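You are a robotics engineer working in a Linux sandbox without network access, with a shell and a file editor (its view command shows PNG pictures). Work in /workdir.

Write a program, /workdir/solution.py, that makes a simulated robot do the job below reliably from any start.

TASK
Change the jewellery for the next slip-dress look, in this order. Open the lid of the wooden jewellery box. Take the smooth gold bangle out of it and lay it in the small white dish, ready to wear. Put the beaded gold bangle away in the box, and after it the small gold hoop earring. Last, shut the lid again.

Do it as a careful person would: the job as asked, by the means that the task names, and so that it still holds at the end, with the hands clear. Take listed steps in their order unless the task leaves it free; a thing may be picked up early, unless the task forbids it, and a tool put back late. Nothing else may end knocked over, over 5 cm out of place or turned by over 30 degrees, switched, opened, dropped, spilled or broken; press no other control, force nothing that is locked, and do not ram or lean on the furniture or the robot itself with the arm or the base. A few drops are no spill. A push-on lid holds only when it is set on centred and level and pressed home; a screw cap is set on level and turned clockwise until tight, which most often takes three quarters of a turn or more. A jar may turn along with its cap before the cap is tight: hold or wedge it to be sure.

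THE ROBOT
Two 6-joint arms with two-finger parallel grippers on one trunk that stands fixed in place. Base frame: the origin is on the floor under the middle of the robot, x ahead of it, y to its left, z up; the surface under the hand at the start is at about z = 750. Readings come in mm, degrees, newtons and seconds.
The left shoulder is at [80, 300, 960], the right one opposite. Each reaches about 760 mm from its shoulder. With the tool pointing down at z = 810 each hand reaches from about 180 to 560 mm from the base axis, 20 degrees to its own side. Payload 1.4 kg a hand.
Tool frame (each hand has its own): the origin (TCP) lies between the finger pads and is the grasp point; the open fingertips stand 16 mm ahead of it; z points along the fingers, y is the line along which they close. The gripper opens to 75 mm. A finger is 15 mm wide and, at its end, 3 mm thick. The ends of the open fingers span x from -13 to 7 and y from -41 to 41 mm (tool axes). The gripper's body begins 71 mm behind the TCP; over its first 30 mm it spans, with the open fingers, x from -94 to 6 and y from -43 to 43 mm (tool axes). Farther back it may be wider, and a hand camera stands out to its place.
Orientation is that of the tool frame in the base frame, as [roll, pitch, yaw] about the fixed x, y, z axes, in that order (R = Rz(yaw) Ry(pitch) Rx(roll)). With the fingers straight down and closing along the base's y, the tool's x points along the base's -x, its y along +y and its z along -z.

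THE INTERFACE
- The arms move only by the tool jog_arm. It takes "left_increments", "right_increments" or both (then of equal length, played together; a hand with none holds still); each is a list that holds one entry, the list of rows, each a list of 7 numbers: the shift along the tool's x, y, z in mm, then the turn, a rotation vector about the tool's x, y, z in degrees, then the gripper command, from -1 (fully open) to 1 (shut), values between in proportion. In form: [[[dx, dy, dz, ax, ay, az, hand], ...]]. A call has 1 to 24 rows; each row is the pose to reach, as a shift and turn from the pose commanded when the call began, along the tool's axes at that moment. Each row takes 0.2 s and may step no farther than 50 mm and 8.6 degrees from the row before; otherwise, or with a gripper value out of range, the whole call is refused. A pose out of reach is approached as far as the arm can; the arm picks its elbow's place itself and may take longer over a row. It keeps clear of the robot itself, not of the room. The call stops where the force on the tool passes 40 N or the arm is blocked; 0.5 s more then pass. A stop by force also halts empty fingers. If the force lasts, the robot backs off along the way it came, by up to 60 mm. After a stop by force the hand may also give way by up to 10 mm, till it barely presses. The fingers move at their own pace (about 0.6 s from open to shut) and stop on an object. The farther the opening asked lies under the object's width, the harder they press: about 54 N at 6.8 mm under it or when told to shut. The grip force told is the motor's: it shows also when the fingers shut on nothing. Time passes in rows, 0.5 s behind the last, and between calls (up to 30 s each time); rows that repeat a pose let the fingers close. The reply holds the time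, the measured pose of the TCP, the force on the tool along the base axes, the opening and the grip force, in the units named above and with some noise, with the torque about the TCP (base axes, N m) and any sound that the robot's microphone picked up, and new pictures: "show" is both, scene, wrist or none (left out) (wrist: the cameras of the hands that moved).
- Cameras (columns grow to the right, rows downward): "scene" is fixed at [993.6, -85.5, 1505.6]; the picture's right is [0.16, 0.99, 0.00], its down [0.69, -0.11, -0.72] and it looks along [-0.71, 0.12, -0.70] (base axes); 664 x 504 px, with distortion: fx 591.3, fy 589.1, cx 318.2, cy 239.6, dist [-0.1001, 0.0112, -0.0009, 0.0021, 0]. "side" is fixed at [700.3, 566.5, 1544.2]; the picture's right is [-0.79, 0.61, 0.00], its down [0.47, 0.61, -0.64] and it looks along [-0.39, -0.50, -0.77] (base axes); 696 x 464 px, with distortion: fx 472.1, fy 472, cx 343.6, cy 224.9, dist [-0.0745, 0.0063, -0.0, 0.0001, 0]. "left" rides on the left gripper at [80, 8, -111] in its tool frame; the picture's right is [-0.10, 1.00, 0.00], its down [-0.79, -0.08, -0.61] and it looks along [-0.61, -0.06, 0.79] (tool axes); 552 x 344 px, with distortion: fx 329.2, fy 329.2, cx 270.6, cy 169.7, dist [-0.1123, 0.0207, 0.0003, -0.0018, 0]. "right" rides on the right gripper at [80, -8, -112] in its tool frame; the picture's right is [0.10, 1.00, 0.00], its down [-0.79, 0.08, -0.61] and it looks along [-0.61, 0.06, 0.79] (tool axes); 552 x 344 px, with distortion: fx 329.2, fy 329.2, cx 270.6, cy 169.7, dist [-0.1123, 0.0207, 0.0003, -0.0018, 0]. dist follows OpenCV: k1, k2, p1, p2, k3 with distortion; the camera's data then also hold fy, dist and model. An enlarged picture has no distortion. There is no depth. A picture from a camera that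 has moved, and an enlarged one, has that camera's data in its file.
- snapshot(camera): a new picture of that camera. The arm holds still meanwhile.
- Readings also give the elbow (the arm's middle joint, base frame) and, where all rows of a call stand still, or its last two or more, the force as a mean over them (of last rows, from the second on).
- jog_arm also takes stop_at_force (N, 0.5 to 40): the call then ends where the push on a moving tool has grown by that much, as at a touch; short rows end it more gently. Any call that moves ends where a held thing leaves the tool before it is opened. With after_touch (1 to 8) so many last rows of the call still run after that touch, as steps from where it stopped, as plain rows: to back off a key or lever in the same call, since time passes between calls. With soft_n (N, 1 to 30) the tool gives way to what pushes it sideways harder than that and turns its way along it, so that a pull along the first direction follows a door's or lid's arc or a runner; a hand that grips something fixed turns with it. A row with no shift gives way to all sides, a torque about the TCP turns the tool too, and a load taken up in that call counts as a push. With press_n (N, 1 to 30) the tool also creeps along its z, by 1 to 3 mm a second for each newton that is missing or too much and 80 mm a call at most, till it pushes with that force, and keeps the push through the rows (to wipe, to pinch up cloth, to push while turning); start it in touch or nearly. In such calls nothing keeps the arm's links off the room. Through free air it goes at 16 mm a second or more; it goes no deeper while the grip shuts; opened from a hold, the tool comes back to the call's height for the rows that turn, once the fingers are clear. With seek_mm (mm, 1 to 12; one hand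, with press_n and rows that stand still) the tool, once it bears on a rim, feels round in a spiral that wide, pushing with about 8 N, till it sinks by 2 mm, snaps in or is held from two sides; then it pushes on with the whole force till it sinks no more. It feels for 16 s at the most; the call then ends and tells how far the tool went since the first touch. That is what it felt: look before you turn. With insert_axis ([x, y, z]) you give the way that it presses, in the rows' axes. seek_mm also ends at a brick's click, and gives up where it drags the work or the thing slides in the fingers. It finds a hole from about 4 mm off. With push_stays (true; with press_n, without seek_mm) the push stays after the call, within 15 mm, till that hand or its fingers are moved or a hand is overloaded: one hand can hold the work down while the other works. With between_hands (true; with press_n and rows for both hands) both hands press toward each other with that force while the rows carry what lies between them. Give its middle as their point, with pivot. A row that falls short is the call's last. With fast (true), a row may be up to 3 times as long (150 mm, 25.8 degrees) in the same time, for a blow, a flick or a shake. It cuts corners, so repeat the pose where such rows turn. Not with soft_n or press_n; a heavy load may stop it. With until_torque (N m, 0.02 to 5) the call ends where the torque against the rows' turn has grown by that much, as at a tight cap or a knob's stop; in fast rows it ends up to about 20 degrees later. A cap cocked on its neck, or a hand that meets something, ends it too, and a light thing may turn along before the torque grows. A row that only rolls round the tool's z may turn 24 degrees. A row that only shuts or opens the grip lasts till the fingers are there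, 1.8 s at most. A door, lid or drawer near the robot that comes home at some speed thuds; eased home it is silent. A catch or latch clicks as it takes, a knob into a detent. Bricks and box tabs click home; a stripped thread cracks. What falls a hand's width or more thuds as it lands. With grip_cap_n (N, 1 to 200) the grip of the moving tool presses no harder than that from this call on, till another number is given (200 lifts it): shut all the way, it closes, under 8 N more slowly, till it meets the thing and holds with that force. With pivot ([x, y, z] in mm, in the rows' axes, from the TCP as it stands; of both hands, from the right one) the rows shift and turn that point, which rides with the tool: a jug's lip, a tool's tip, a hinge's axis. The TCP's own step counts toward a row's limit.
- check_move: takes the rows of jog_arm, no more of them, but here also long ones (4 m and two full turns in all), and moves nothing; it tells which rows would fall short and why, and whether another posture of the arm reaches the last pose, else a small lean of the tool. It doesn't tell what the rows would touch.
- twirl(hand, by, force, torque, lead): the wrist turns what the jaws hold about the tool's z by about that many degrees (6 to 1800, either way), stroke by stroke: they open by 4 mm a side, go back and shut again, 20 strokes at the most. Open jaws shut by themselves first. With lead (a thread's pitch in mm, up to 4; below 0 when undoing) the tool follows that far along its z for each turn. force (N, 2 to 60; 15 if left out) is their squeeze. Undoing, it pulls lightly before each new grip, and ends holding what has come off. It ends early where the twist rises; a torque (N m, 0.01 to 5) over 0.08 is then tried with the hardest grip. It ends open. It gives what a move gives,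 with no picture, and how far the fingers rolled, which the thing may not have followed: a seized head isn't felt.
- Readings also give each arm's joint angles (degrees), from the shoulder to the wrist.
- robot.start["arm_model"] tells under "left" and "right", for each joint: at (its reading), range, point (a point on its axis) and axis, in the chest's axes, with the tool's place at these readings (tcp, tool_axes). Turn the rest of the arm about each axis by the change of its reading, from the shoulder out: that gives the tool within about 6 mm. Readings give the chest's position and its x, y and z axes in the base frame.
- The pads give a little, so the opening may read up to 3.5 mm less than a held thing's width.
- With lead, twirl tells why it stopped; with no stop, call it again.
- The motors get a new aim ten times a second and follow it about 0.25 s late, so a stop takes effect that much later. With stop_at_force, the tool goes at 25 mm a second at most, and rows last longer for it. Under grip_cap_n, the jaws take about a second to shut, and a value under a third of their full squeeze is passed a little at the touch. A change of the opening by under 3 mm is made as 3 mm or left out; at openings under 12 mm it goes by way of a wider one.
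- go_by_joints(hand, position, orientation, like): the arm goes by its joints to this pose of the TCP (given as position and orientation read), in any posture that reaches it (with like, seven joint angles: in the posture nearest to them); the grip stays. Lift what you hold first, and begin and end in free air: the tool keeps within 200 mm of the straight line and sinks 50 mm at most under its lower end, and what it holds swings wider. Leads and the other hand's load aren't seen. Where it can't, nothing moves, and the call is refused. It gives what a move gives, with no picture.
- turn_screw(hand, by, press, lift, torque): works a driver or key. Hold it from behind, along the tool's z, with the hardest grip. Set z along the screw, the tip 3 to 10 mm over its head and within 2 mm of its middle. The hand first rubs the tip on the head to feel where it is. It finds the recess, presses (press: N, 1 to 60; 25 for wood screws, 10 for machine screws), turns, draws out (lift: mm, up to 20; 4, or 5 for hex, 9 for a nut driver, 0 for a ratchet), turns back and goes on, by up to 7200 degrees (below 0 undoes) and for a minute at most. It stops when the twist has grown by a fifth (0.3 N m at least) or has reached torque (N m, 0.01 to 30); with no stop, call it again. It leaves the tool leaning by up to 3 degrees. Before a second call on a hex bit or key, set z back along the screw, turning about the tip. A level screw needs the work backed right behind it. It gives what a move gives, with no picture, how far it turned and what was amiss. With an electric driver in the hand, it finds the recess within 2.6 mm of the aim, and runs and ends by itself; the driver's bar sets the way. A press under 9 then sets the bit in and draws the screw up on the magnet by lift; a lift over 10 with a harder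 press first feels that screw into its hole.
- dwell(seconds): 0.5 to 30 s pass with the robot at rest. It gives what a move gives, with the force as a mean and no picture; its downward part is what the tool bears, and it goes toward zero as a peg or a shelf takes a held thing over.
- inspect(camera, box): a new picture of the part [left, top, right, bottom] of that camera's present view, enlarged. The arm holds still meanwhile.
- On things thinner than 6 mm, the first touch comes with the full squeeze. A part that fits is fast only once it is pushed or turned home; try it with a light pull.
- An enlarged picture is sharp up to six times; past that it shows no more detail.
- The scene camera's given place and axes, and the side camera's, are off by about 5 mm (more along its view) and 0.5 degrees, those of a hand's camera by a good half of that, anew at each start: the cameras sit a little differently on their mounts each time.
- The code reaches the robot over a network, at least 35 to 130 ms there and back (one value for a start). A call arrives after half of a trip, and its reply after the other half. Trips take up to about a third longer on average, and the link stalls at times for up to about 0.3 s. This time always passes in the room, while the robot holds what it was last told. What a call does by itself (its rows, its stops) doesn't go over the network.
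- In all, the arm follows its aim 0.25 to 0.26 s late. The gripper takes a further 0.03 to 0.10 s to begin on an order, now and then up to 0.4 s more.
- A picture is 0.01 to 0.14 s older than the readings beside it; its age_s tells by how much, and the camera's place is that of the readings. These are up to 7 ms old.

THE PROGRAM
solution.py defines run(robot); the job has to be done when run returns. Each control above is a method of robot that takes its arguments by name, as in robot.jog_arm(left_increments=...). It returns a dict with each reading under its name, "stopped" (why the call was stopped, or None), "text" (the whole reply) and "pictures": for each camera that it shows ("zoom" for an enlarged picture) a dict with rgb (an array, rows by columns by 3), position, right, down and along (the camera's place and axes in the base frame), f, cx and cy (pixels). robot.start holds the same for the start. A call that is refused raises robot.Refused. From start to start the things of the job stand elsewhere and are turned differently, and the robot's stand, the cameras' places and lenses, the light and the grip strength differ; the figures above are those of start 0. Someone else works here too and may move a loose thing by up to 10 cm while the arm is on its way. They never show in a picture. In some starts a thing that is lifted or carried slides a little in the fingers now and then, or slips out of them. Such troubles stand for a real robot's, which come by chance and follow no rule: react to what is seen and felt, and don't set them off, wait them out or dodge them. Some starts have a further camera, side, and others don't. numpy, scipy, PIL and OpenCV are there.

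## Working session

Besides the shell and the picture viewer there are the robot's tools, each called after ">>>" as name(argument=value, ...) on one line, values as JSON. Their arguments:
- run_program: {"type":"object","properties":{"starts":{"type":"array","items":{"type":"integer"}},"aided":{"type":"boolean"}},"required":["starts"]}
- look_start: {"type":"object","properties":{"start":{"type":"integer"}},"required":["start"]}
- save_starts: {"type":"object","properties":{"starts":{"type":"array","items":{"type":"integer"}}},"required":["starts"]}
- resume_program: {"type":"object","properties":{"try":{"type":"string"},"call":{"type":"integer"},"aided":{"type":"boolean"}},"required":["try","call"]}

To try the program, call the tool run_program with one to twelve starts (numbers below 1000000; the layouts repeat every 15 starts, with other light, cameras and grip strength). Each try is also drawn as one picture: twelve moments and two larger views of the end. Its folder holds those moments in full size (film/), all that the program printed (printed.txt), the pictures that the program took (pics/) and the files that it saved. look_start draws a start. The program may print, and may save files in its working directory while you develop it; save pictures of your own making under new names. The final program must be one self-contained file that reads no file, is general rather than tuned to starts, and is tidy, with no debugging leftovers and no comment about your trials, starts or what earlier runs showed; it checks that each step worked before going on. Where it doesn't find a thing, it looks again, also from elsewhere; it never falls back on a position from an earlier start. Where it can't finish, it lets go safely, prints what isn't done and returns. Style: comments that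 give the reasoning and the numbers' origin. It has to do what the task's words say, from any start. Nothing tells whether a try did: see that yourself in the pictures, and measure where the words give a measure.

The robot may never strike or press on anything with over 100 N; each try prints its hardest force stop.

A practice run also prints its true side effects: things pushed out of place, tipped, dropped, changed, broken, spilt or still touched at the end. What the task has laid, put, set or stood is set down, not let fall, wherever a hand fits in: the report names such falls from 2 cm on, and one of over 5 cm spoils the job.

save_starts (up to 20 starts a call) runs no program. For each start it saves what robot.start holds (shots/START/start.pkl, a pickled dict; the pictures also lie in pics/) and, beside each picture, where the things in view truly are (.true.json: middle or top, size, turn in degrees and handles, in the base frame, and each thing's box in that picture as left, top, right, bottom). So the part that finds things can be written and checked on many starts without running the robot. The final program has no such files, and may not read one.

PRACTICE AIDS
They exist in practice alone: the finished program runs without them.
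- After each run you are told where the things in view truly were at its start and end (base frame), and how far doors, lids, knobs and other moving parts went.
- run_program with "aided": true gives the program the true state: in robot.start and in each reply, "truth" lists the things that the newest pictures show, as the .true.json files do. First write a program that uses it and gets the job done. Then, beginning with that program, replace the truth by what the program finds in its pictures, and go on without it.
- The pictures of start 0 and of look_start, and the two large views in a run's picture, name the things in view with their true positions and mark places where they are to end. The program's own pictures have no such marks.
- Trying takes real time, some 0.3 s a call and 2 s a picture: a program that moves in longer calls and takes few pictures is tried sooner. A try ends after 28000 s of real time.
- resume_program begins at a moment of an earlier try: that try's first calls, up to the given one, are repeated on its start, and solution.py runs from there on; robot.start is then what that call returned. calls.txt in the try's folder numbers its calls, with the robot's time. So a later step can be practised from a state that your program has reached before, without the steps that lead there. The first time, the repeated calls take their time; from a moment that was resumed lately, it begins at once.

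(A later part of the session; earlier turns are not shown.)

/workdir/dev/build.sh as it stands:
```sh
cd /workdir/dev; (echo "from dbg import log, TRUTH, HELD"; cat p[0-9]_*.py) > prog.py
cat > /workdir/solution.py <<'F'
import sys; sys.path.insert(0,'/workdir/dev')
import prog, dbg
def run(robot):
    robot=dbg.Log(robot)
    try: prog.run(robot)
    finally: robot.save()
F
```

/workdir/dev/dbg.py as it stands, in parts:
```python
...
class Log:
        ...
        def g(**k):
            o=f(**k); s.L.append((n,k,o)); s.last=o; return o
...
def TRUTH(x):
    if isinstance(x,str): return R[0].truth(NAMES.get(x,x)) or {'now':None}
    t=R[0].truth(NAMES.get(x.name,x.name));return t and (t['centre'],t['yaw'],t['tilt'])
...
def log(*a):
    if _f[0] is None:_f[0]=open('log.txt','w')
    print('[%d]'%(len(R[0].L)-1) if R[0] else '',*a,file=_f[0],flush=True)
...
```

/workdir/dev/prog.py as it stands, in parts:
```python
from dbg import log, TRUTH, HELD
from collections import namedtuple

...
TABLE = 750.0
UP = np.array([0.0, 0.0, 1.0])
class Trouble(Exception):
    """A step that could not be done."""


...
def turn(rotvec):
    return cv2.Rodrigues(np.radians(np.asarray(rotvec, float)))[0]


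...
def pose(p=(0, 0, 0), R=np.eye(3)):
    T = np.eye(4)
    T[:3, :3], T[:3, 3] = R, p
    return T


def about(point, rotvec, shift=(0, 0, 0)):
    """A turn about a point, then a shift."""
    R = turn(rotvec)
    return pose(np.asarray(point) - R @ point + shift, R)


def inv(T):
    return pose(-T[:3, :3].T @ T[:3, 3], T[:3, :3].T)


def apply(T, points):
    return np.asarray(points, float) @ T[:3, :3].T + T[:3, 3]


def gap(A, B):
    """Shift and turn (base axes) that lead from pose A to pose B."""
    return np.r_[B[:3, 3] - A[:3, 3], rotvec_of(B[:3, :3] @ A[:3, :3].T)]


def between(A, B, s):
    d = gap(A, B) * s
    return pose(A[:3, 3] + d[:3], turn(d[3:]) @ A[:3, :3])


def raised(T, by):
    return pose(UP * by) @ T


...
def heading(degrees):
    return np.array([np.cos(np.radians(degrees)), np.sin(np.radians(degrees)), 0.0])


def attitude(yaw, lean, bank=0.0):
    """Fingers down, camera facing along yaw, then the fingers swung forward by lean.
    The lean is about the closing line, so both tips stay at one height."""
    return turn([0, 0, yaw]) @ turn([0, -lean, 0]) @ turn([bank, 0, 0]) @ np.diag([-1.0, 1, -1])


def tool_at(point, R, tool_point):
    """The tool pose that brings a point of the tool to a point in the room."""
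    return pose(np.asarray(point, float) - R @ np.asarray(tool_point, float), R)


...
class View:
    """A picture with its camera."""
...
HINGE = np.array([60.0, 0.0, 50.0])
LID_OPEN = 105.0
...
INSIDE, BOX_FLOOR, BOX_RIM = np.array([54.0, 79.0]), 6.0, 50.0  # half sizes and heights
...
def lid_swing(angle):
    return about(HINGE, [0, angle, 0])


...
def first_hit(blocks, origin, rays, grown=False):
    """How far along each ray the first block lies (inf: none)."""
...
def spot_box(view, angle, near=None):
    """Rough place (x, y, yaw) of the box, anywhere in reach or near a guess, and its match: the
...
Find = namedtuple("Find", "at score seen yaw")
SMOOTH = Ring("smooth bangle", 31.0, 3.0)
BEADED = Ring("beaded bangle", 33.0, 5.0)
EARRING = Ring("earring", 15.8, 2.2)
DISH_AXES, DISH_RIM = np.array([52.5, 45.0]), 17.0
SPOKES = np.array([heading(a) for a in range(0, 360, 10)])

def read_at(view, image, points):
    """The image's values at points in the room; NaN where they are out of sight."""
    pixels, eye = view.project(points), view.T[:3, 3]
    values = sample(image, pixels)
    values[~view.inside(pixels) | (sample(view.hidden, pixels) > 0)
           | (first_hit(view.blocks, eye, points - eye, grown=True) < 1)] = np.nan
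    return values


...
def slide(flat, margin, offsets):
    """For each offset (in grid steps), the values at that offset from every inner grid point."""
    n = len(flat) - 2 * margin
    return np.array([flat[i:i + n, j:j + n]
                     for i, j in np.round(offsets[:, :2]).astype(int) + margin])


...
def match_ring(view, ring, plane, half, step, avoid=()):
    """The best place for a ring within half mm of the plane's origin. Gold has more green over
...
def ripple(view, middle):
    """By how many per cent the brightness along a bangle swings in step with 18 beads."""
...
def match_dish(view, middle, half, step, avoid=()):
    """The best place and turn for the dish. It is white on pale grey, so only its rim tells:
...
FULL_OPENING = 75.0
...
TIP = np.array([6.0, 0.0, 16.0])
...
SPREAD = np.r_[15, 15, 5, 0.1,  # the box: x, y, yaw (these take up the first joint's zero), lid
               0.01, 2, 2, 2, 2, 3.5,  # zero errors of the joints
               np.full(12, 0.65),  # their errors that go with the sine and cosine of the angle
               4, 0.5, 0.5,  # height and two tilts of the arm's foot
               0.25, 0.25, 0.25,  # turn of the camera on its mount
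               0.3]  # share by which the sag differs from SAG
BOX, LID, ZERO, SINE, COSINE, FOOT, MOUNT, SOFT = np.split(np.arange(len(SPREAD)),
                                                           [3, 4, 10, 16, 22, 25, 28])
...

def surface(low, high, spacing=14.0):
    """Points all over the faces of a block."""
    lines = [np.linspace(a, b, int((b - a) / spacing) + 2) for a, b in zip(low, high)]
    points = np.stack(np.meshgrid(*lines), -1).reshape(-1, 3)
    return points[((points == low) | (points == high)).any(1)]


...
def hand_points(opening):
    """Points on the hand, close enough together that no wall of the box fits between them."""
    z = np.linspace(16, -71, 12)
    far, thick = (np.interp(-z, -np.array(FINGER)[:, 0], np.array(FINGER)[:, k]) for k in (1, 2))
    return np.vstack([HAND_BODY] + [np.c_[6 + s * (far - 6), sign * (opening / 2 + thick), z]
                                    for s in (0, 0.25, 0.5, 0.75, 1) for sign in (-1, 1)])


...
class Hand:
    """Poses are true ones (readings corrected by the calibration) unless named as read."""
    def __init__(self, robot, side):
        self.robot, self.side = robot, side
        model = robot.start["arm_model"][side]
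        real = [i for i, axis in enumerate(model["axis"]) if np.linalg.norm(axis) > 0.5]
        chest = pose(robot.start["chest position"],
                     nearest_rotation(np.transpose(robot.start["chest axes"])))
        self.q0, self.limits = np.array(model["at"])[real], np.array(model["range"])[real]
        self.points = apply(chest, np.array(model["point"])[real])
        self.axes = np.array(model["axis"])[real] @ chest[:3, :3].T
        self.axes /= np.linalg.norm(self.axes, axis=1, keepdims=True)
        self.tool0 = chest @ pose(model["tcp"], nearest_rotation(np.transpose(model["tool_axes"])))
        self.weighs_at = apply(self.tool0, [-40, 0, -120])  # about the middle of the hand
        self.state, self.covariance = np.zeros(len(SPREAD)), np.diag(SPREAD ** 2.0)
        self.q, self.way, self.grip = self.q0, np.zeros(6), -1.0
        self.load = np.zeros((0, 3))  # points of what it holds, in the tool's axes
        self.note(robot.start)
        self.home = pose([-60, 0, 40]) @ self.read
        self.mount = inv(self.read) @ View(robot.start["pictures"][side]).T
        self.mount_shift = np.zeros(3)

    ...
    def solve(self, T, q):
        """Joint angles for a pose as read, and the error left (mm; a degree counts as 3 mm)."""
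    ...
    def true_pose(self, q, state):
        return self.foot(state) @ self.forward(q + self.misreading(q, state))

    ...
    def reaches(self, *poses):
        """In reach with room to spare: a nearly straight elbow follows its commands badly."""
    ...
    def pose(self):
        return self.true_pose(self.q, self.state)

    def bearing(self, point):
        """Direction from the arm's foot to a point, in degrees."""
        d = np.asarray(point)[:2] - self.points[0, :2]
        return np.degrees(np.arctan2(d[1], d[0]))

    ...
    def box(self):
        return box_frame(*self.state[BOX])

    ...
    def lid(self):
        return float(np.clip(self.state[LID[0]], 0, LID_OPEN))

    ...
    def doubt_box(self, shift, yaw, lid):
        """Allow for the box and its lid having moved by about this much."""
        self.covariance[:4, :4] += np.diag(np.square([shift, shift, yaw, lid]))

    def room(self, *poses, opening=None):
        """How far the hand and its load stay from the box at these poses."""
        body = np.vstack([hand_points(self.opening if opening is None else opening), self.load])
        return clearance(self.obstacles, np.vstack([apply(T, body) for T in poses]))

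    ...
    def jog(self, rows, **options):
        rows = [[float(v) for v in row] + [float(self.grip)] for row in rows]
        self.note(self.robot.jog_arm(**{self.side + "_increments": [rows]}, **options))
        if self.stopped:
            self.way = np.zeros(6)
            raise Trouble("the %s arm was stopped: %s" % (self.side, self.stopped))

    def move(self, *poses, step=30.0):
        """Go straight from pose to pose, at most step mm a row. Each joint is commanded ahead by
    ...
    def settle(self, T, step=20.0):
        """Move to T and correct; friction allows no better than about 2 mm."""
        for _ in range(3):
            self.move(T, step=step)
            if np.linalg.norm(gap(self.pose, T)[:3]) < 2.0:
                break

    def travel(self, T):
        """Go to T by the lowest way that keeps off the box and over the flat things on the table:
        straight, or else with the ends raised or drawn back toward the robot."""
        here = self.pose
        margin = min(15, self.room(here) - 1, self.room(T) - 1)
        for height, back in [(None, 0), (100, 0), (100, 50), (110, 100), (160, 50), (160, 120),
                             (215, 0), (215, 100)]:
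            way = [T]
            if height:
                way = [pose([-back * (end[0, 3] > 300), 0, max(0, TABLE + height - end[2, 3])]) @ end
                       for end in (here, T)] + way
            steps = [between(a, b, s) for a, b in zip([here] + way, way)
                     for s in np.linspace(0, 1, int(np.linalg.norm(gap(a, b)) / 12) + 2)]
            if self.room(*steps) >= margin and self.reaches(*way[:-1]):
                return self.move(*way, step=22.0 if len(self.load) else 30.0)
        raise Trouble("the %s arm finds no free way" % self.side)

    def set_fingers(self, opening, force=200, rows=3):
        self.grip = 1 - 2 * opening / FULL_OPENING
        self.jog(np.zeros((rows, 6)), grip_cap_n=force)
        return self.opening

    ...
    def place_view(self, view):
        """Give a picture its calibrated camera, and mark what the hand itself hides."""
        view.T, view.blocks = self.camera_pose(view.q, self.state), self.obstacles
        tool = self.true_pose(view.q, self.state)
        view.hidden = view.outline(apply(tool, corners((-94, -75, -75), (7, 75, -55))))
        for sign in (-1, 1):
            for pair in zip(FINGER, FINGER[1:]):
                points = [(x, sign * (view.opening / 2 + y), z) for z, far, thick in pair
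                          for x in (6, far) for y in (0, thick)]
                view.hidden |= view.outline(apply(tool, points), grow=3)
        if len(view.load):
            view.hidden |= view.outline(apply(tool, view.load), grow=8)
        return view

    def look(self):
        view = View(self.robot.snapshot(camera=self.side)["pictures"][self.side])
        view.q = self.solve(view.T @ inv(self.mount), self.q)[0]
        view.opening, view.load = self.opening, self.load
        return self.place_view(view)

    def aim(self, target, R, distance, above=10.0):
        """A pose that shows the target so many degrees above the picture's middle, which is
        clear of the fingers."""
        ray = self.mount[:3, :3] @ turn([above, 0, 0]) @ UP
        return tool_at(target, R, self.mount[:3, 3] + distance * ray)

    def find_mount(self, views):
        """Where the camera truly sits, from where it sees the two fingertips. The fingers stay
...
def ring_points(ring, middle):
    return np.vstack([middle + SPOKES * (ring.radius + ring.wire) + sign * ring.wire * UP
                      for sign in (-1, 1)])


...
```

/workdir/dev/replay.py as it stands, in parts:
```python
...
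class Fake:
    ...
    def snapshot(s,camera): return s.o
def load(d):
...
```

View /tmp/m.png

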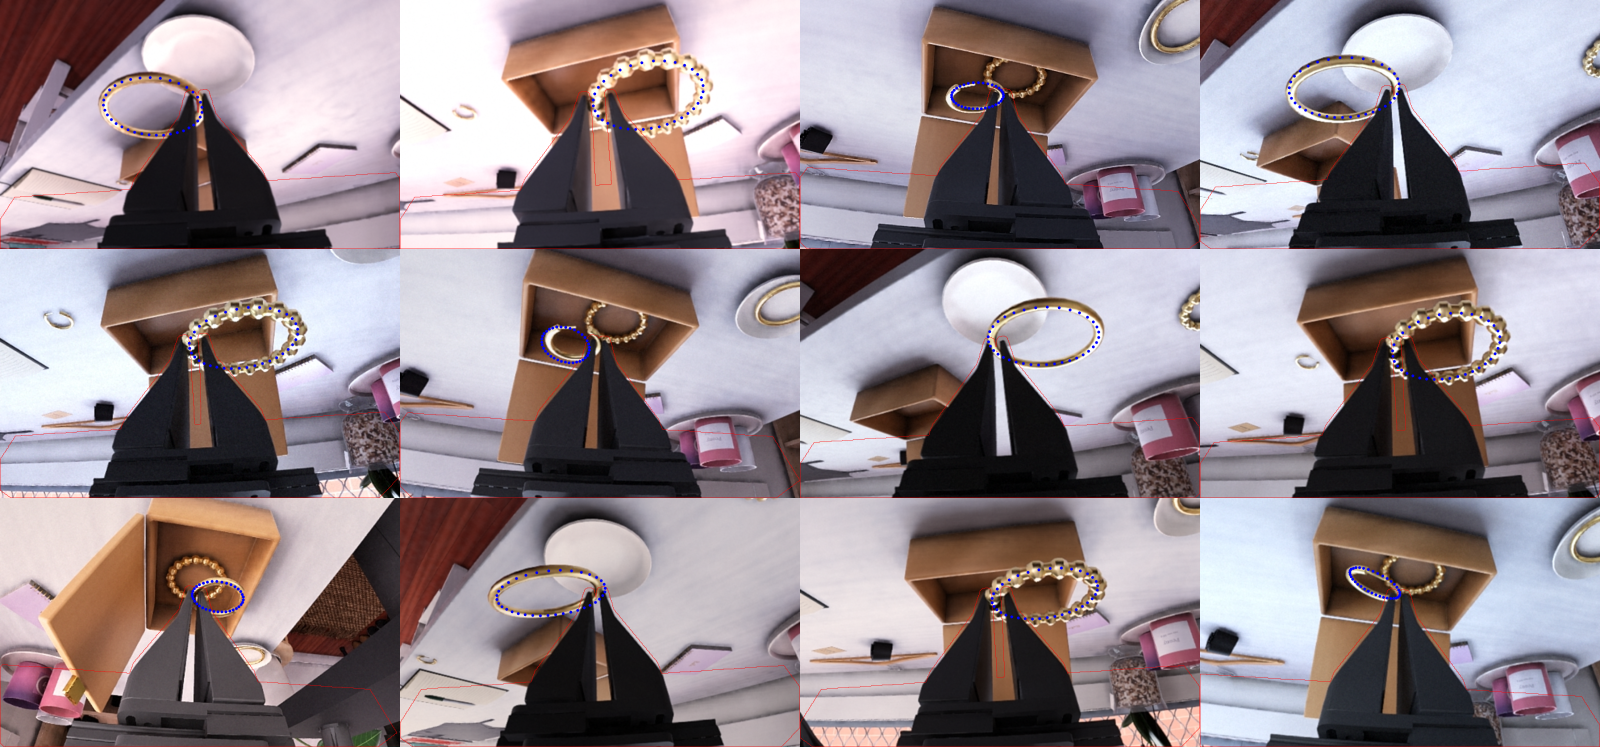

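```bash
cd /workdir; cp -r dev/p*.py dev/old/; python - <<'F'
p='dev/p1_base.py';s=open(p).read()
s=s.replace('''    """A step that could not be done."""
''','''    """A step that cannot be done."""


class Setback(Trouble):
    """A stopped arm, a slip or a blocked way: worth another go."""
''')
open(p,'w').write(s)

p='dev/p3_things.py';s=open(p).read()
s=s.replace('''def read_at(''','''def ring_points(ring, frame):
    """Points round the outside of a ring that lies in a frame's xy plane."""
    return apply(frame, np.vstack([SPOKES * (ring.radius + ring.wire) + sign * ring.wire * UP
                                   for sign in (-1, 1)]))


def read_at(''',1)
open(p,'w').write(s)

p='dev/p4_hand.py';s=open(p).read()
s=s.replace('''        self.load = np.zeros((0, 3))  # points of what it holds, in the tool's axes
''','''        self.held = None
''')
s=s.replace('''

def surface(''','''# A ring in the fingers: its frame in the tool's axes, and the pose at which it was taken.
Held = namedtuple("Held", "ring frame taken_at")


def surface(''',1)
s=s.replace('''        body = np.vstack([hand_points(self.opening if opening is None else opening), self.load])
''','''        body = hand_points(self.opening if opening is None else opening)
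        if self.held:
            body = np.vstack([body, ring_points(self.held.ring, self.held.frame)])
''')
s=s.replace('''        if self.stopped:
            self.way = np.zeros(6)
            raise Trouble("the %s arm was stopped: %s" % (self.side, self.stopped))
''','''        if self.held and self.opening < 0.6 * self.held.ring.wire:
            log("SLIP", self.stopped, self.opening, self.pose[:3, 3], TRUTH(self.held.ring))  # DEV
            self.held, self.stopped = None, "the ring has slipped out"
        if self.stopped:
            log("STOP", self.stopped, self.opening, self.pose[:3, 3])  # DEV
            self.way = np.zeros(6)
            raise Setback("the %s arm was stopped: %s" % (self.side, self.stopped))
''')
s=s.replace('step=22.0 if len(self.load) else 30.0','step=22.0 if self.held else 30.0')
s=s.replace('raise Trouble("the %s arm finds no free way"','raise Setback("the %s arm finds no free way"')
s=s.replace('''        if len(view.load):
            view.hidden |= view.outline(apply(tool, view.load), grow=8)
''','''        if view.ring is not None:
            view.hidden |= view.outline(view.ring, grow=6)
''')
s=s.replace("view.opening, view.load = self.opening, self.load","view.opening, view.ring = self.opening, None")
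s=s.replace('''        """Give a picture its calibrated camera, and mark what the hand itself hides."""''','''        """Give a picture its calibrated camera, and mark what the hand and a ring hide."""''')
s=s.replace('''    def aim(self''','''    def see_held(self, view):
        """Measure how the ring sits in the fingers: it swivels as they shut, and may slide."""
        ring, frame, _ = self.held
        tool = self.true_pose(view.q, self.state)
        nominal, grip, view.blocks = tool @ frame, apply(tool, TIP), []
        planes = [about(grip, nominal[:3, :3] @ [droop, pitch, 0]) @ nominal
                  for droop in range(-24, 25, 6) for pitch in range(-24, 25, 8)]
        find, plane = max(((match_ring(view, ring, plane, 12, 1.0), plane) for plane in planes),
                          key=lambda pair: pair[0].score * pair[0].seen)
        log("  in hand %.2f %.2f" % (find.score, find.seen), (find.at - nominal[:3, 3]) @ nominal[:3, :3], gap(nominal, plane)[3:])  # DEV
        seen = pose(find.at, plane[:3, :3]) if find.score > 0.45 else nominal
        self.held = self.held._replace(frame=inv(tool) @ seen)
        view.ring = ring_points(ring, seen)
        self.place_view(view)

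    def aim(self''')
open(p,'w').write(s)
F
cat > dev/p5_job.py <<'F'


# ---------------------------------------------------------------------------------------------
# The job
# ---------------------------------------------------------------------------------------------

DISH = "dish"
TAB = np.array([-72.0, 0.0, 54.0])  # the point of the lid's tab that is gripped (box frame)
TAB_WIDTH = 30.0
PADS = np.array([1.0, 0.0, 11.0])  # the middle of the pads' last 10 mm (tool frame)
# A ring is taken by its wall, one finger inside: the bangles are too wide for the gripper. side
# is +1 or -1: the way along the tool's y from the grip to the ring's middle.
Grasp = namedtuple("Grasp", "hand lean yaw side")


def opening_for(ring):
    """9 mm of air on each side of the wire covers the errors of sight and motion."""
    return 2 * ring.wire + 18


def grasp_pose(ring, middle, lean, yaw, side):
    """The fingertips level with the ring's underside, with the wire across their pads."""
    wall = middle - side * ring.radius * heading(yaw + 90)
    return tool_at(wall - 3.0 * heading(yaw) - ring.wire * UP, attitude(yaw, lean), TIP)


def in_box(hand, point, margin=0.0):
    return (np.abs(apply(inv(hand.box), point)[:2]) < INSIDE - margin).all()


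def apart(a, b):
    return np.linalg.norm((a - b)[:2])


def hover_over(hand, T):
    """Straight above a pose, with the fingertips over the box's rim or 40 mm over the table."""
    tip = apply(T, TIP)
    return raised(T, max(0, TABLE + (BOX_RIM + 22 if in_box(hand, tip) else 40) - tip[2]))


def cross_rays(sights, height):
    """The point nearest to the lines of sight (eye, point, error in mm), about at a height."""
    A = np.outer(UP, UP) / 3.0 ** 2  # the calibration knows heights to about 3 mm
    b = A @ UP * height
    for eye, point, error in sights:
        d = point - eye
        across = (np.eye(3) - np.outer(d, d) / (d @ d)) / error ** 2
        A, b = A + across, b + across @ eye
    return np.linalg.solve(A, b)


class Job:
    def __init__(self, robot):
        self.robot = robot
        self.hands = [Hand(robot, side) for side in ("left", "right")]
        self.cameras = [name for name in ("scene", "side") if name in robot.start["pictures"]]
        self.busy = None  # the hand that is out over the table
        self.known = {}  # where each thing was last seen

    # --- sharing the table between the arms

    def use(self, hand):
        """One arm works at a time; the other waits at home."""
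        if self.busy not in (None, hand):
            self.busy.travel(self.busy.home)
        self.busy = hand
        return hand

    def nearest_first(self, point):
        return sorted(self.hands, key=lambda hand: apart(hand.points[0], point))

    def see_box(self, hand, view, lids=()):
        """Measure the box again; it is light and slides. The other arm learns of the change."""
        before = hand.state[:4].copy()
        hand.doubt_box(2, 1, 2)
        seen = hand.see_box(view, lids)
        log("   box", seen, hand.state[:4], hand.state[:4] - before, getattr(view, "fit", [0])[:3], TRUTH("jewellery box lid")["now"])  # DEV
        for other in self.hands:
            if other is not hand:
                other.state[:4] += hand.state[:4] - before
                other.doubt_box(2, 1, 2)
        return seen

    def fixed_views(self):
        self.use(None)
        for name in self.cameras:
            yield View(self.robot.snapshot(camera=name)["pictures"][name])

    def go_and_look(self, hand, target, distance, yaws, leans, bank=0.0, above=10.0, see=()):
        """Look at a point from the first attitude that is in reach and clear of the box, and from
        which the box hides none of the points in see. None if there is no such attitude."""
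        for lean, yaw, farther in product(leans, yaws, (0, 40, 80)):
            T = hand.aim(target, attitude(yaw, lean, bank), distance + farther, above)
            eye = (T @ hand.mount)[:3, 3]
            if apply(T, TIP)[2] < TABLE + 55 or hand.room(T) < 18:
                continue
            if len(see) and (first_hit(hand.obstacles, eye, see - eye) < 1).mean() > 0.15:
                continue
            if hand.reaches(T):
                self.use(hand).travel(T)
                return hand.look()
        return None

    # --- the box and its lid

    def box_views(self):
        """Pictures that may show the box: the fixed cameras', then the hands' from high up."""
        yield from self.fixed_views()
        for hand in self.hands:
            target = np.array([470, 0.2 * hand.points[0, 1], TABLE])
            view = self.go_and_look(hand, target, 420, [hand.bearing(target)], range(0, 40, 5))
            if view:
                yield view

    def find_box(self):
        for view in self.box_views():
            place, match = spot_box(view, 0)
            if match > 1.3:
                return place
        raise Trouble("the box is nowhere to be seen")

    def calibrate(self, hand):
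        """The readings are off by millimetres and degrees, far too much for an earring. The shut
        box has a known size and stands on the table, so views of it from several sides calibrate
        the arm, and place the box as that arm has to reach it."""
        inward = -np.sign(hand.points[0, 1])
        for swing in (0, -15, 15):
            target = apply(hand.box, [0, 0, 30])
            views = [self.go_and_look(hand, target, distance,
                                      [hand.bearing(target) + inward * yaw + swing],
                                      range(lean, lean + 30, 4), inward * bank)
                     for yaw, lean, bank, distance in [(0, 0, 0, 330), (35, -10, 0, 300),
                                                       (30, 15, 12, 300), (-30, 10, -12, 290),
                                                       (-45, -5, 8, 320), (-10, 30, 0, 290)]]
            views = [view for view in views if view]
            if views:
                hand.find_mount(views)
            good = sum(hand.see_box(hand.place_view(view)) for view in views)
            log("cal", hand.side, good, hand.mount_shift, hand.state[:10], ["%.2f" % v.fit[0] for v in views if hasattr(v, "fit")])  # DEV
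            if good >= 3:
                return
            hand.state[BOX] = self.find_box()
            hand.doubt_box(15, 5, 0)
        raise Trouble("the %s hand's camera doesn't make out the box" % hand.side)

    def get_ready(self):
        first, second = self.hands
        first.state[BOX] = second.state[BOX] = self.find_box()
        self.calibrate(first)
        second.state[BOX] = first.state[BOX]
        self.calibrate(second)
        # The arms' errors explain up to 40 mm between their measures; more, and it was moved.
        if apart(first.state, second.state) > 40:
            first.state[BOX] = second.state[BOX]
            first.doubt_box(20, 5, 0)

    def measure_lid(self, hand):
        """The lid's angle, from a slanting view that shows it against the table."""
        target, inward = apply(hand.box, [10, 0, 55]), -np.sign(hand.points[0, 1])
        for slant, distance in [(45, 350), (20, 400), (65, 380), (0, 460)]:
            view = self.go_and_look(hand, target, distance, [hand.state[2] + inward * slant],
                                    range(0, 40, 5), above=4)
            hand.doubt_box(0, 0, 5)
            if view and self.see_box(hand, view, lids=range(0, 106, 15)):
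                return hand.lid
        raise Trouble("the box is out of sight")

    def tab_pose(self, hand, angle, lean, clear=False):
        """The pose that grips the tab; or clear of it: off its end, and above the shut lid."""
        point = apply(hand.box @ lid_swing(angle), TAB - [18 * clear, 0, 0]) + 20 * clear * UP
        return tool_at(point, attitude(hand.state[2], lean), PADS)

    def swing_lid(self, hand, goal, lean, wary):
        """Pinch the tab by its sides and lead it round the hinge. The tab turns between the pads,
        so the hand keeps its attitude; leaning forward keeps its body off the open lid."""
        self.use(hand).set_fingers(TAB_WIDTH + 25)
        hand.travel(self.tab_pose(hand, hand.lid, lean, clear=True))
        before = hand.state[:4].copy()
        seen = self.see_box(hand, hand.look())
        if (wary and not seen) or np.abs(hand.state[:4] - before).max() > 10:
            raise Setback("the box has moved")
        try:
            hand.settle(self.tab_pose(hand, hand.lid, lean), step=10)
            # 10 N holds the light lid and still lets the tab turn.
            width = hand.set_fingers(0, force=10, rows=8)
            log("tab", width)  # DEV
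            if abs(width - TAB_WIDTH) < 4:
                # The last degrees go in small rows, so that the lid comes home without a thud,
                # and one degree too far, which the soft arm turns into a light push.
                ease = goal + np.sign(hand.lid - goal) * np.array([8, 5, 3, 1.5, 0.5, 0, -1])
                arc = np.linspace(hand.lid, ease[0], int(abs(hand.lid - goal) / 5) + 2)[1:]
                hand.move(*[self.tab_pose(hand, a, lean) for a in np.r_[arc, ease]], step=14)
        finally:
            # However far the hand got, that is about where the lid is now.
            x, _, z = apply(inv(hand.box) @ hand.pose, PADS) - HINGE
            tab = TAB - HINGE
            for each in self.hands:
                each.state[LID] = np.degrees(np.arctan2(z, -x) - np.arctan2(tab[2], -tab[0]))
            log("swung", hand.opening, hand.state[LID])  # DEV
            hand.set_fingers(TAB_WIDTH + 25)
            hand.move(self.tab_pose(hand, hand.lid, lean, clear=True), step=12)

    def set_lid(self, goal):
        """Open or shut the lid, and see that it is."""
        for attempt in range(6):
            hands = self.nearest_first(self.hands[0].box[:3, 3])
            hand, lean = next(((hand, lean) for hand in hands for lean in (38, 44, 32, 50)
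                               if hand.reaches(*[self.tab_pose(hand, angle, lean, clear) for angle
                                                 in (0, 50, LID_OPEN) for clear in (0, 1)])),
                              (None, None))
            if hand is None:
                raise Trouble("the lid's tab is out of reach")
            try:
                if attempt or not goal:
                    self.free_hand()
                    # Open: past upright, out of the hand's way. Shut: as near as can be seen.
                    if abs(self.measure_lid(hand) - goal) < (10 if goal else 1.2):
                        return
                # The close view is the poorer one: its failing only counts every other time.
                self.swing_lid(hand, goal, lean, wary=attempt % 2 == 0)
            except Setback as setback:
                log("SETBACK", setback)  # DEV
                print("Trying again:", setback)
        raise Trouble("the lid doesn't follow")

    # --- finding the dish and the rings

    def rest_height(self, hand, thing, point):
        if thing is DISH:
            return TABLE + DISH_RIM
        in_dish = DISH in self.known and apart(self.known[DISH].at, point) < 25
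        return TABLE + thing.wire + (BOX_FLOOR if in_box(hand, point) else 6 if in_dish else 0)

    def matches(self, hand, view, thing, near, half):
        """The places within half mm of a point where a view shows the thing, the best first."""
        avoid = []
        for _ in range(2):
            at = near
            for reach, step in [(half, 3.0 if thing is DISH else 2.0), (6, 0.6)]:
                at = np.r_[at[:2], self.rest_height(hand, thing, at)]
                find = (match_dish(view, at, reach, step, avoid) if thing is DISH else
                        match_ring(view, thing, pose(at), reach, step, avoid))
                at = find.at
            log("   match", thing[0], find.at, "%.2f %.2f" % (find.score, find.seen), find.yaw, thing in (SMOOTH, BEADED) and "%.1f" % ripple(view, at))  # DEV
            # Clutter scores up to 0.35 as a dish and 0.15 as a ring; the things, 0.5 or more.
            enough = 0.38 if thing is DISH else 0.22
            if find.score < enough + 0.08 or find.score * find.seen < enough:
                return
            avoid.append(at)
            # The bangles are nearly of a size. From close by, beads ripple by 12 per cent or
            # more, and a smooth wire by 4 at most.
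            if (thing in (DISH, EARRING) or np.linalg.norm(at - view.T[:3, 3]) > 500
                    or (ripple(view, at) > 8) == (thing is BEADED)):
                yield find

    def guesses(self, thing):
        """Places worth a close look: the last known, then what the fixed cameras show, then the
        inside of the box, then what the hands' cameras show as they go over the table."""
        if thing in self.known:
            yield self.known[thing].at
        hand = self.hands[0]
        others = [find.at for other, find in self.known.items() if other not in (thing, DISH)]
        for view in self.fixed_views():
            view.blocks = hand.obstacles
            places = [find.at for y in (-220, 220) for find in
                      self.matches(hand, view, thing, np.array([450, y, TABLE]), 260)]
            yield from sorted(places, key=lambda at: any(apart(at, p) < 40 for p in others))
        if thing is not DISH:
            yield apply(hand.box, [0, 0, BOX_FLOOR])
        for y, x in product((150, 330, -150, -330, 0), (360, 540)):
            target = np.array([x, y, TABLE])
            hand = self.nearest_first(target)[0]
            view = self.go_and_look(hand, target, 400, [hand.bearing(target)], range(-10, 40, 5))
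            if view:
                yield from (find.at for find in self.matches(hand, view, thing, target, 240))

    def close_view(self, hand, thing, at):
        """See a thing from as nearly above as the arm can: an error in height matters least."""
        yaws = hand.bearing(at) + np.array([0, 25, -25, 50, -50])
        outline = at + SPOKES * (DISH_AXES[1] if thing is DISH else thing.radius)
        view = (self.go_and_look(hand, at, 300 if in_box(hand, at) else 270, yaws,
                                 range(-12, 40, 6), see=outline)
                or self.go_and_look(hand, at, 300, yaws, range(-12, 52, 6)))
        if view and in_box(hand, at):
            self.see_box(hand, view)
        return view

    def find(self, thing, hand=None):
        """Gives the hand that has seen the thing from close by, and its view. The hand that is
        named, or else at work, looks if it can."""
        for guess in self.guesses(thing):
            for _ in range(3):
                hands = sorted(self.nearest_first(guess), key=lambda h: h is not (hand or self.busy))
                guess = np.r_[guess[:2], self.rest_height(hands[0], thing, guess)]
                for seer in hands:
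                    view = self.close_view(seer, thing, guess)
                    if view:
                        break
                find = view and next(self.matches(seer, view, thing, guess, 150), None)
                if not find:
                    break
                self.known[thing] = find
                if apart(find.at, guess) < 35:
                    return seer, view
                guess = find.at
        raise Trouble("the %s is nowhere to be seen" % (thing if thing is DISH else thing.name))

    # --- choosing a grip

    def goal(self, hand, ring):
        """Where the ring's middle is to be when the fingers open."""
        if ring is SMOOTH:  # 5 mm over the dish's sloping bottom, which the outer finger clears
            return np.r_[self.known[DISH].at[:2], TABLE + 11 + ring.wire]
        # Side by side, each toward the arm that brings it.
        x, y = (-3, 25) if ring is BEADED else (-10, -44)
        return apply(hand.box, [x, y, BOX_FLOOR + ring.wire])

    def yaw_cost(self, hand, ring, middle, lean, yaw, side):
        """How awkward it is to have the ring at middle in this grip; inf if too tight."""
        T = grasp_pose(ring, middle, lean, yaw, side)
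        room = hand.room(T, between(T, hover_over(hand, T), 0.5), hover_over(hand, T),
                         opening=opening_for(ring))
        return np.inf if room < 5 else abs(yaw - hand.bearing(middle)) / 20 + 60 / min(room, 30)

    def best_yaw(self, hand, ring, middle, lean, side, extra=lambda yaw: 0):
        """The least awkward yaw that is in reach, and its cost; (None, inf) if there is none."""
        yaws = hand.bearing(middle) + np.arange(-75, 76, 15)
        for cost, yaw in sorted((self.yaw_cost(hand, ring, middle, lean, yaw, side) + extra(yaw), yaw)
                                for yaw in yaws):
            T = grasp_pose(ring, middle, lean, yaw, side)
            if cost < np.inf and hand.reaches(T, hover_over(hand, T)):
                return yaw, cost
        return None, np.inf

    def neighbours(self, ring):
        return [(find.at, DISH_AXES[0] if thing is DISH else thing.radius + thing.wire)
                for thing, find in self.known.items() if thing is not ring]

    def plan(self, hand, ring, find, goal, missed=()):
        """A grip that serves both ends: the lean and the side must stay, so that the ring comes
        down flat, while the yaw is free. None if this arm can't do both."""
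        def extra(yaw, side):
            out = -side * heading(yaw + 90)  # from the ring's middle to the gripped wall
            if ring is EARRING and out @ heading(find.yaw) > np.cos(np.radians(75)):
                return np.inf  # too near its gap
            finger = find.at + out * (ring.radius + opening_for(ring) / 2 + 2)
            return (sum(6 for at, size in self.neighbours(ring) if apart(at, finger) < size + 6)
                    + sum(3 for way in missed if out @ way > 0.8))

        options = []
        for lean in range(15, 51, 5):
            for side in (-1, 1):
                cost = self.best_yaw(hand, ring, goal, lean, side)[1]
                if cost < np.inf:
                    yaw, more = self.best_yaw(hand, ring, find.at, lean, side,
                                              lambda yaw: extra(yaw, side))
                    if more < np.inf:
                        options.append((cost + more + lean / 8, Grasp(hand, lean, yaw, side)))
            if len(options) >= 4:
                break
        log("plan", hand.side, ring.name, [("%.1f" % c, g.lean, g.yaw and round(g.yaw), g.side) for c, g in options])  # DEV
        return min(options, key=lambda option: option[0])[1] if options else None

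    def choose(self, seer, ring, missed):
        """A grip, and None; or, where neither arm can go all the way, a grip and a free spot on
        the table from which the ring can be taken on. (None, None) if there is no grip at all."""
        find, hands = self.known[ring], sorted(self.hands, key=lambda hand: hand is not seer)
        for hand in hands:
            grasp = self.plan(hand, ring, find, self.goal(hand, ring), missed)
            if grasp:
                return grasp, None
        # Near the line between two things that lie on the table, there is table too.
        for share, aside in product((0.5, 0.35, 0.65, 0.2, 0.8), (0, 60, -60)):
            spot = find.at + share * (self.goal(seer, ring) - find.at) + [aside, 0, 0]
            spot[2] = TABLE + ring.wire
            if (spot[0] < min(find.at[0], seer.box[0, 3] - 100) or in_box(seer, spot, -ring.radius - 30)
                    or any(apart(at, spot) < size + ring.radius + 25
                           for at, size in self.neighbours(ring))):
                continue
            if any(self.plan(hand, ring, find._replace(at=spot), self.goal(hand, ring))
                   for hand in hands[::-1]):
                for hand in hands:
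                    grasp = self.plan(hand, ring, find, spot, missed)
                    if grasp:
                        return grasp, spot
        return None, None

    # --- moving a ring

    def pick(self, ring, grasp, eye):
        """True if the ring, last seen from eye, is lifted."""
        hand, middle = grasp.hand, self.known[ring].at
        self.use(hand).set_fingers(opening_for(ring))
        hover = hover_over(hand, grasp_pose(ring, middle, *grasp[1:]))
        hand.travel(pose(-20 * heading(grasp.yaw)) @ hover)
        # A last look shows that it is still there, and crossing the two looks gives its height.
        view = hand.look()
        find = match_ring(view, ring, pose(middle), 14, 0.6)
        log("  hover", find.at - middle, "%.2f %.2f" % (find.score, find.seen))  # DEV
        if find.seen > 0.35:
            if find.score < 0.3:
                raise Setback("the %s isn't where it was" % ring.name)
            middle = cross_rays([(eye, middle, 1.5), (view.T[:3, 3], find.at, 0.7)], middle[2])
        T = grasp_pose(ring, middle, *grasp[1:])
        hand.move(hover_over(hand, T))
        hand.settle(raised(T, 2 * ring.wire + 8))
        # The arm is soft: aiming 6 mm too low lays the fingertips on the surface with about 2 N.
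        hand.move(raised(T, -6), step=6)
        log("  down", middle - self.known[ring].at, gap(T, hand.pose), TRUTH(ring))  # DEV
        width = hand.set_fingers(0, force=20, rows=7)
        log("  width", width, gap(T, hand.pose), TRUTH(ring))  # DEV
        if not 0.8 * ring.wire < width < 3.2 * ring.wire:  # nothing, or more than the one wire
            return False
        hand.held = Held(ring, inv(T) @ pose(middle, turn([0, 0, grasp.yaw])), T)
        hand.move(raised(T, 10), hover_over(hand, T), step=12)
        log("  lifted", hand.opening, TRUTH(ring))  # DEV
        return True

    def see_goal(self, ring, grasp):
        """The dish or the box may have been moved meanwhile: look, keeping the ring low and level."""
        hand = grasp.hand
        for farther in (0, 80, 0, 0):
            goal = self.goal(hand, ring)
            yaws = [self.best_yaw(hand, ring, goal, grasp.lean, grasp.side)[0], hand.bearing(goal)]
            if yaws[0] is None:
                break
            target, distance = (goal, 230) if ring is SMOOTH else (apply(hand.box, [0, 0, 25]), 280)
            view = self.go_and_look(hand, target, distance + farther, yaws, [grasp.lean], above=13)
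            if view is None:
                continue
            hand.see_held(view)
            if ring is SMOOTH:
                seen = next(self.matches(hand, view, DISH, goal, 150), None)
                self.known[DISH] = seen or self.known[DISH]
            else:
                seen = self.see_box(hand, view)
            if seen and apart(self.goal(hand, ring), goal) < 20:
                return self.goal(hand, ring)
        raise Setback("the place for the %s has moved" % ring.name)

    def lay_down(self, hand, T):
        """Lower the ring to a pose and let go of it."""
        ring, frame, _ = hand.held
        hand.travel(hover_over(hand, T))
        hand.settle(hover_over(hand, T))
        hand.move(raised(T, 10), step=14)
        if hand.pose[2, 3] > T[2, 3] + 22:
            raise Setback("something is in the way of the %s" % ring.name)
        hand.settle(T, step=6)
        log("  placed", gap(T, hand.pose), hand.opening, TRUTH(ring))  # DEV
        hand.held = None
        self.known[ring] = self.known[ring]._replace(at=(T @ frame)[:3, 3])
        hand.set_fingers(max(hand.opening + 7, 13))
        hand.move(raised(T, 12), hover_over(hand, T), step=12)
        log("  released", TRUTH(ring))  # DEV

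    def place(self, ring, grasp, spot):
        hand = grasp.hand
        goal = self.see_goal(ring, grasp) if spot is None else spot
        yaw = self.best_yaw(hand, ring, goal, grasp.lean, grasp.side)[0]
        if yaw is None:
            raise Setback("the place for the %s is out of reach" % ring.name)
        T = grasp_pose(ring, goal, grasp.lean, yaw, grasp.side)
        self.lay_down(hand, pose((goal - (T @ hand.held.frame)[:3, 3]) * [1, 1, 0]) @ T)

    def free_hand(self):
        """Leave the working hand open and off the table; what it holds goes back where it was."""
        hand = self.busy
        if hand is None:
            return
        if hand.held:
            hand.move(hover_over(hand, hand.pose), step=12)
            self.lay_down(hand, hand.held.taken_at)
        if hover_over(hand, hand.pose)[2, 3] > hand.pose[2, 3] + 8:
            hand.set_fingers(hand.opening + 12)
            hand.move(hover_over(hand, hand.pose), step=12)
        if hand.grip > -1:
            hand.set_fingers(FULL_OPENING)

    def lies_right(self, hand, view, ring):
        at = self.known[ring].at
        if ring is not SMOOTH:
            return in_box(hand, at, ring.radius - 4)
        if in_box(hand, at):
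            return False
        view.ring = ring_points(ring, pose(at))
        dish = next(self.matches(hand, hand.place_view(view), DISH, at, 30), None)
        if dish:
            self.known[DISH] = dish
        else:
            self.find(DISH, hand)
        # The dish's rim is 11 mm or more from the outside of a bangle in its middle.
        return apart(at, self.known[DISH].at) < 14

    def put(self, ring):
        """Bring a ring to its place and see it lie there. One that slips out, or isn't where it
        was, is looked for and taken again."""
        missed, laid, hand = [], False, None
        for _ in range(9):
            try:
                self.free_hand()
                if ring is SMOOTH and DISH not in self.known:
                    self.find(DISH)
                    self.known.setdefault(ring, Find(apply(self.busy.box, [0, 0, BOX_FLOOR]), 0, 0, 0))
                seer, view = self.find(ring, hand)
                right = self.lies_right(seer, view, ring)
                # One that has fallen into its place is set down properly, if it can be gripped.
                if right and (laid or len(missed) >= 2):
                    return
                grasp, spot = self.choose(seer, ring, missed)
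                if grasp is None:
                    if right:
                        return
                    raise Trouble("neither hand can take the %s" % ring.name)
                hand = grasp.hand
                if hand is not seer:  # each arm has to see for itself
                    continue
                laid = False
                if self.pick(ring, grasp, view.T[:3, 3]):
                    missed = []
                    self.place(ring, grasp, spot)
                    laid = True
                else:
                    missed.append(-grasp.side * heading(grasp.yaw + 90))
            except Setback as setback:
                log("SETBACK", setback)  # DEV
                print("Trying again:", setback)
                if ring is SMOOTH and self.busy and self.busy.held:
                    del self.known[DISH]
        raise Trouble("the %s won't go into its place" % ring.name)

    def finish(self):
        """Empty the hands and take them home; a slip on the way needs a second go."""
        for _ in range(3):
            try:
                self.free_hand()
                return self.use(None)
            except (Trouble, self.robot.Refused) as trouble:
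                print("Not home yet:", trouble)


def run(robot):
    job = Job(robot)
    steps = [("find the box", job.get_ready),
             ("open the lid", lambda: job.set_lid(LID_OPEN)),
             ("lay the smooth bangle in the dish", lambda: job.put(SMOOTH)),
             ("put the beaded bangle in the box", lambda: job.put(BEADED)),
             ("put the earring in the box", lambda: job.put(EARRING)),
             ("shut the lid", lambda: job.set_lid(0))]
    for done, (_, step) in enumerate(steps):
        try:
            step()
        except (Trouble, robot.Refused) as trouble:
            log("TROUBLE", trouble)  # DEV
            print("Not done, as %s: %s." % (trouble, "; ".join(name for name, _ in steps[done:])))
            break
    job.finish()
F
sed -i 's/^from collections import namedtuple/from collections import namedtuple\nfrom itertools import product/' dev/p1_base.py
python - <<'F'
p='/workdir/dev/p4_hand.py';s=open(p).read()
s=s.replace('''        self.state, self.covariance = np.zeros(len(SPREAD)), np.diag(SPREAD ** 2.0)
''','''        self.state, self.covariance = np.zeros(len(SPREAD)), np.diag(SPREAD ** 2.0)
        self.state[BOX] = (2000, 0, 0)  # not seen yet: in nobody's way
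''')
open(p,'w').write(s)
F
sh dev/build.sh; python -c "
import sys;sys.path.insert(0,'dev');import prog"; python -m pyflakes dev/prog.py 2>&1 | head
cat > dev/summ.py <<'F'
import sys,pickle,glob,numpy as np,os
np.set_printoptions(precision=0,suppress=True,legacy='1.25')
N=['plain bangle','beaded bangle','hoop earring','trinket dish','jewellery box']
for d in sorted(glob.glob('/workdir/runs/'+sys.argv[1]+'*')):
    if not os.path.exists(d+'/log.pkl'): print(d,'no log');continue
    L=pickle.load(open(d+'/log.pkl','rb'));last={};ev=[]
    for i,(n,k,o) in enumerate(L):
        for t in o.get('truth',[]):
            if 'top' in t or t['name'] not in N: continue
            c=np.array(t['centre']);p=last.get(t['name']);last[t['name']]=c
            near=any(np.linalg.norm(c-np.array(o.get(s+'_position',[0,0,0])))<75 and o[s+'_opening']<18 for s in('left','right'))
            if p is not None and np.linalg.norm(c-p)>15 and (not near or t['name'] in N[3:]): ev.append('[%d] %s %s->%s'%(i,t['name'],p,c))
    print(d[14:],len(L),'%.0fs'%L[-1][2].get('time',0),'; '.join(ev))
    for l in open(d+'/log.txt'):
        if any(w in l for w in('SLIP','STOP','SETBACK','TROUBLE','box False')): print('    ',l.strip()[:190])
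F
```

```text
python3.13: No module named pyflakes
```

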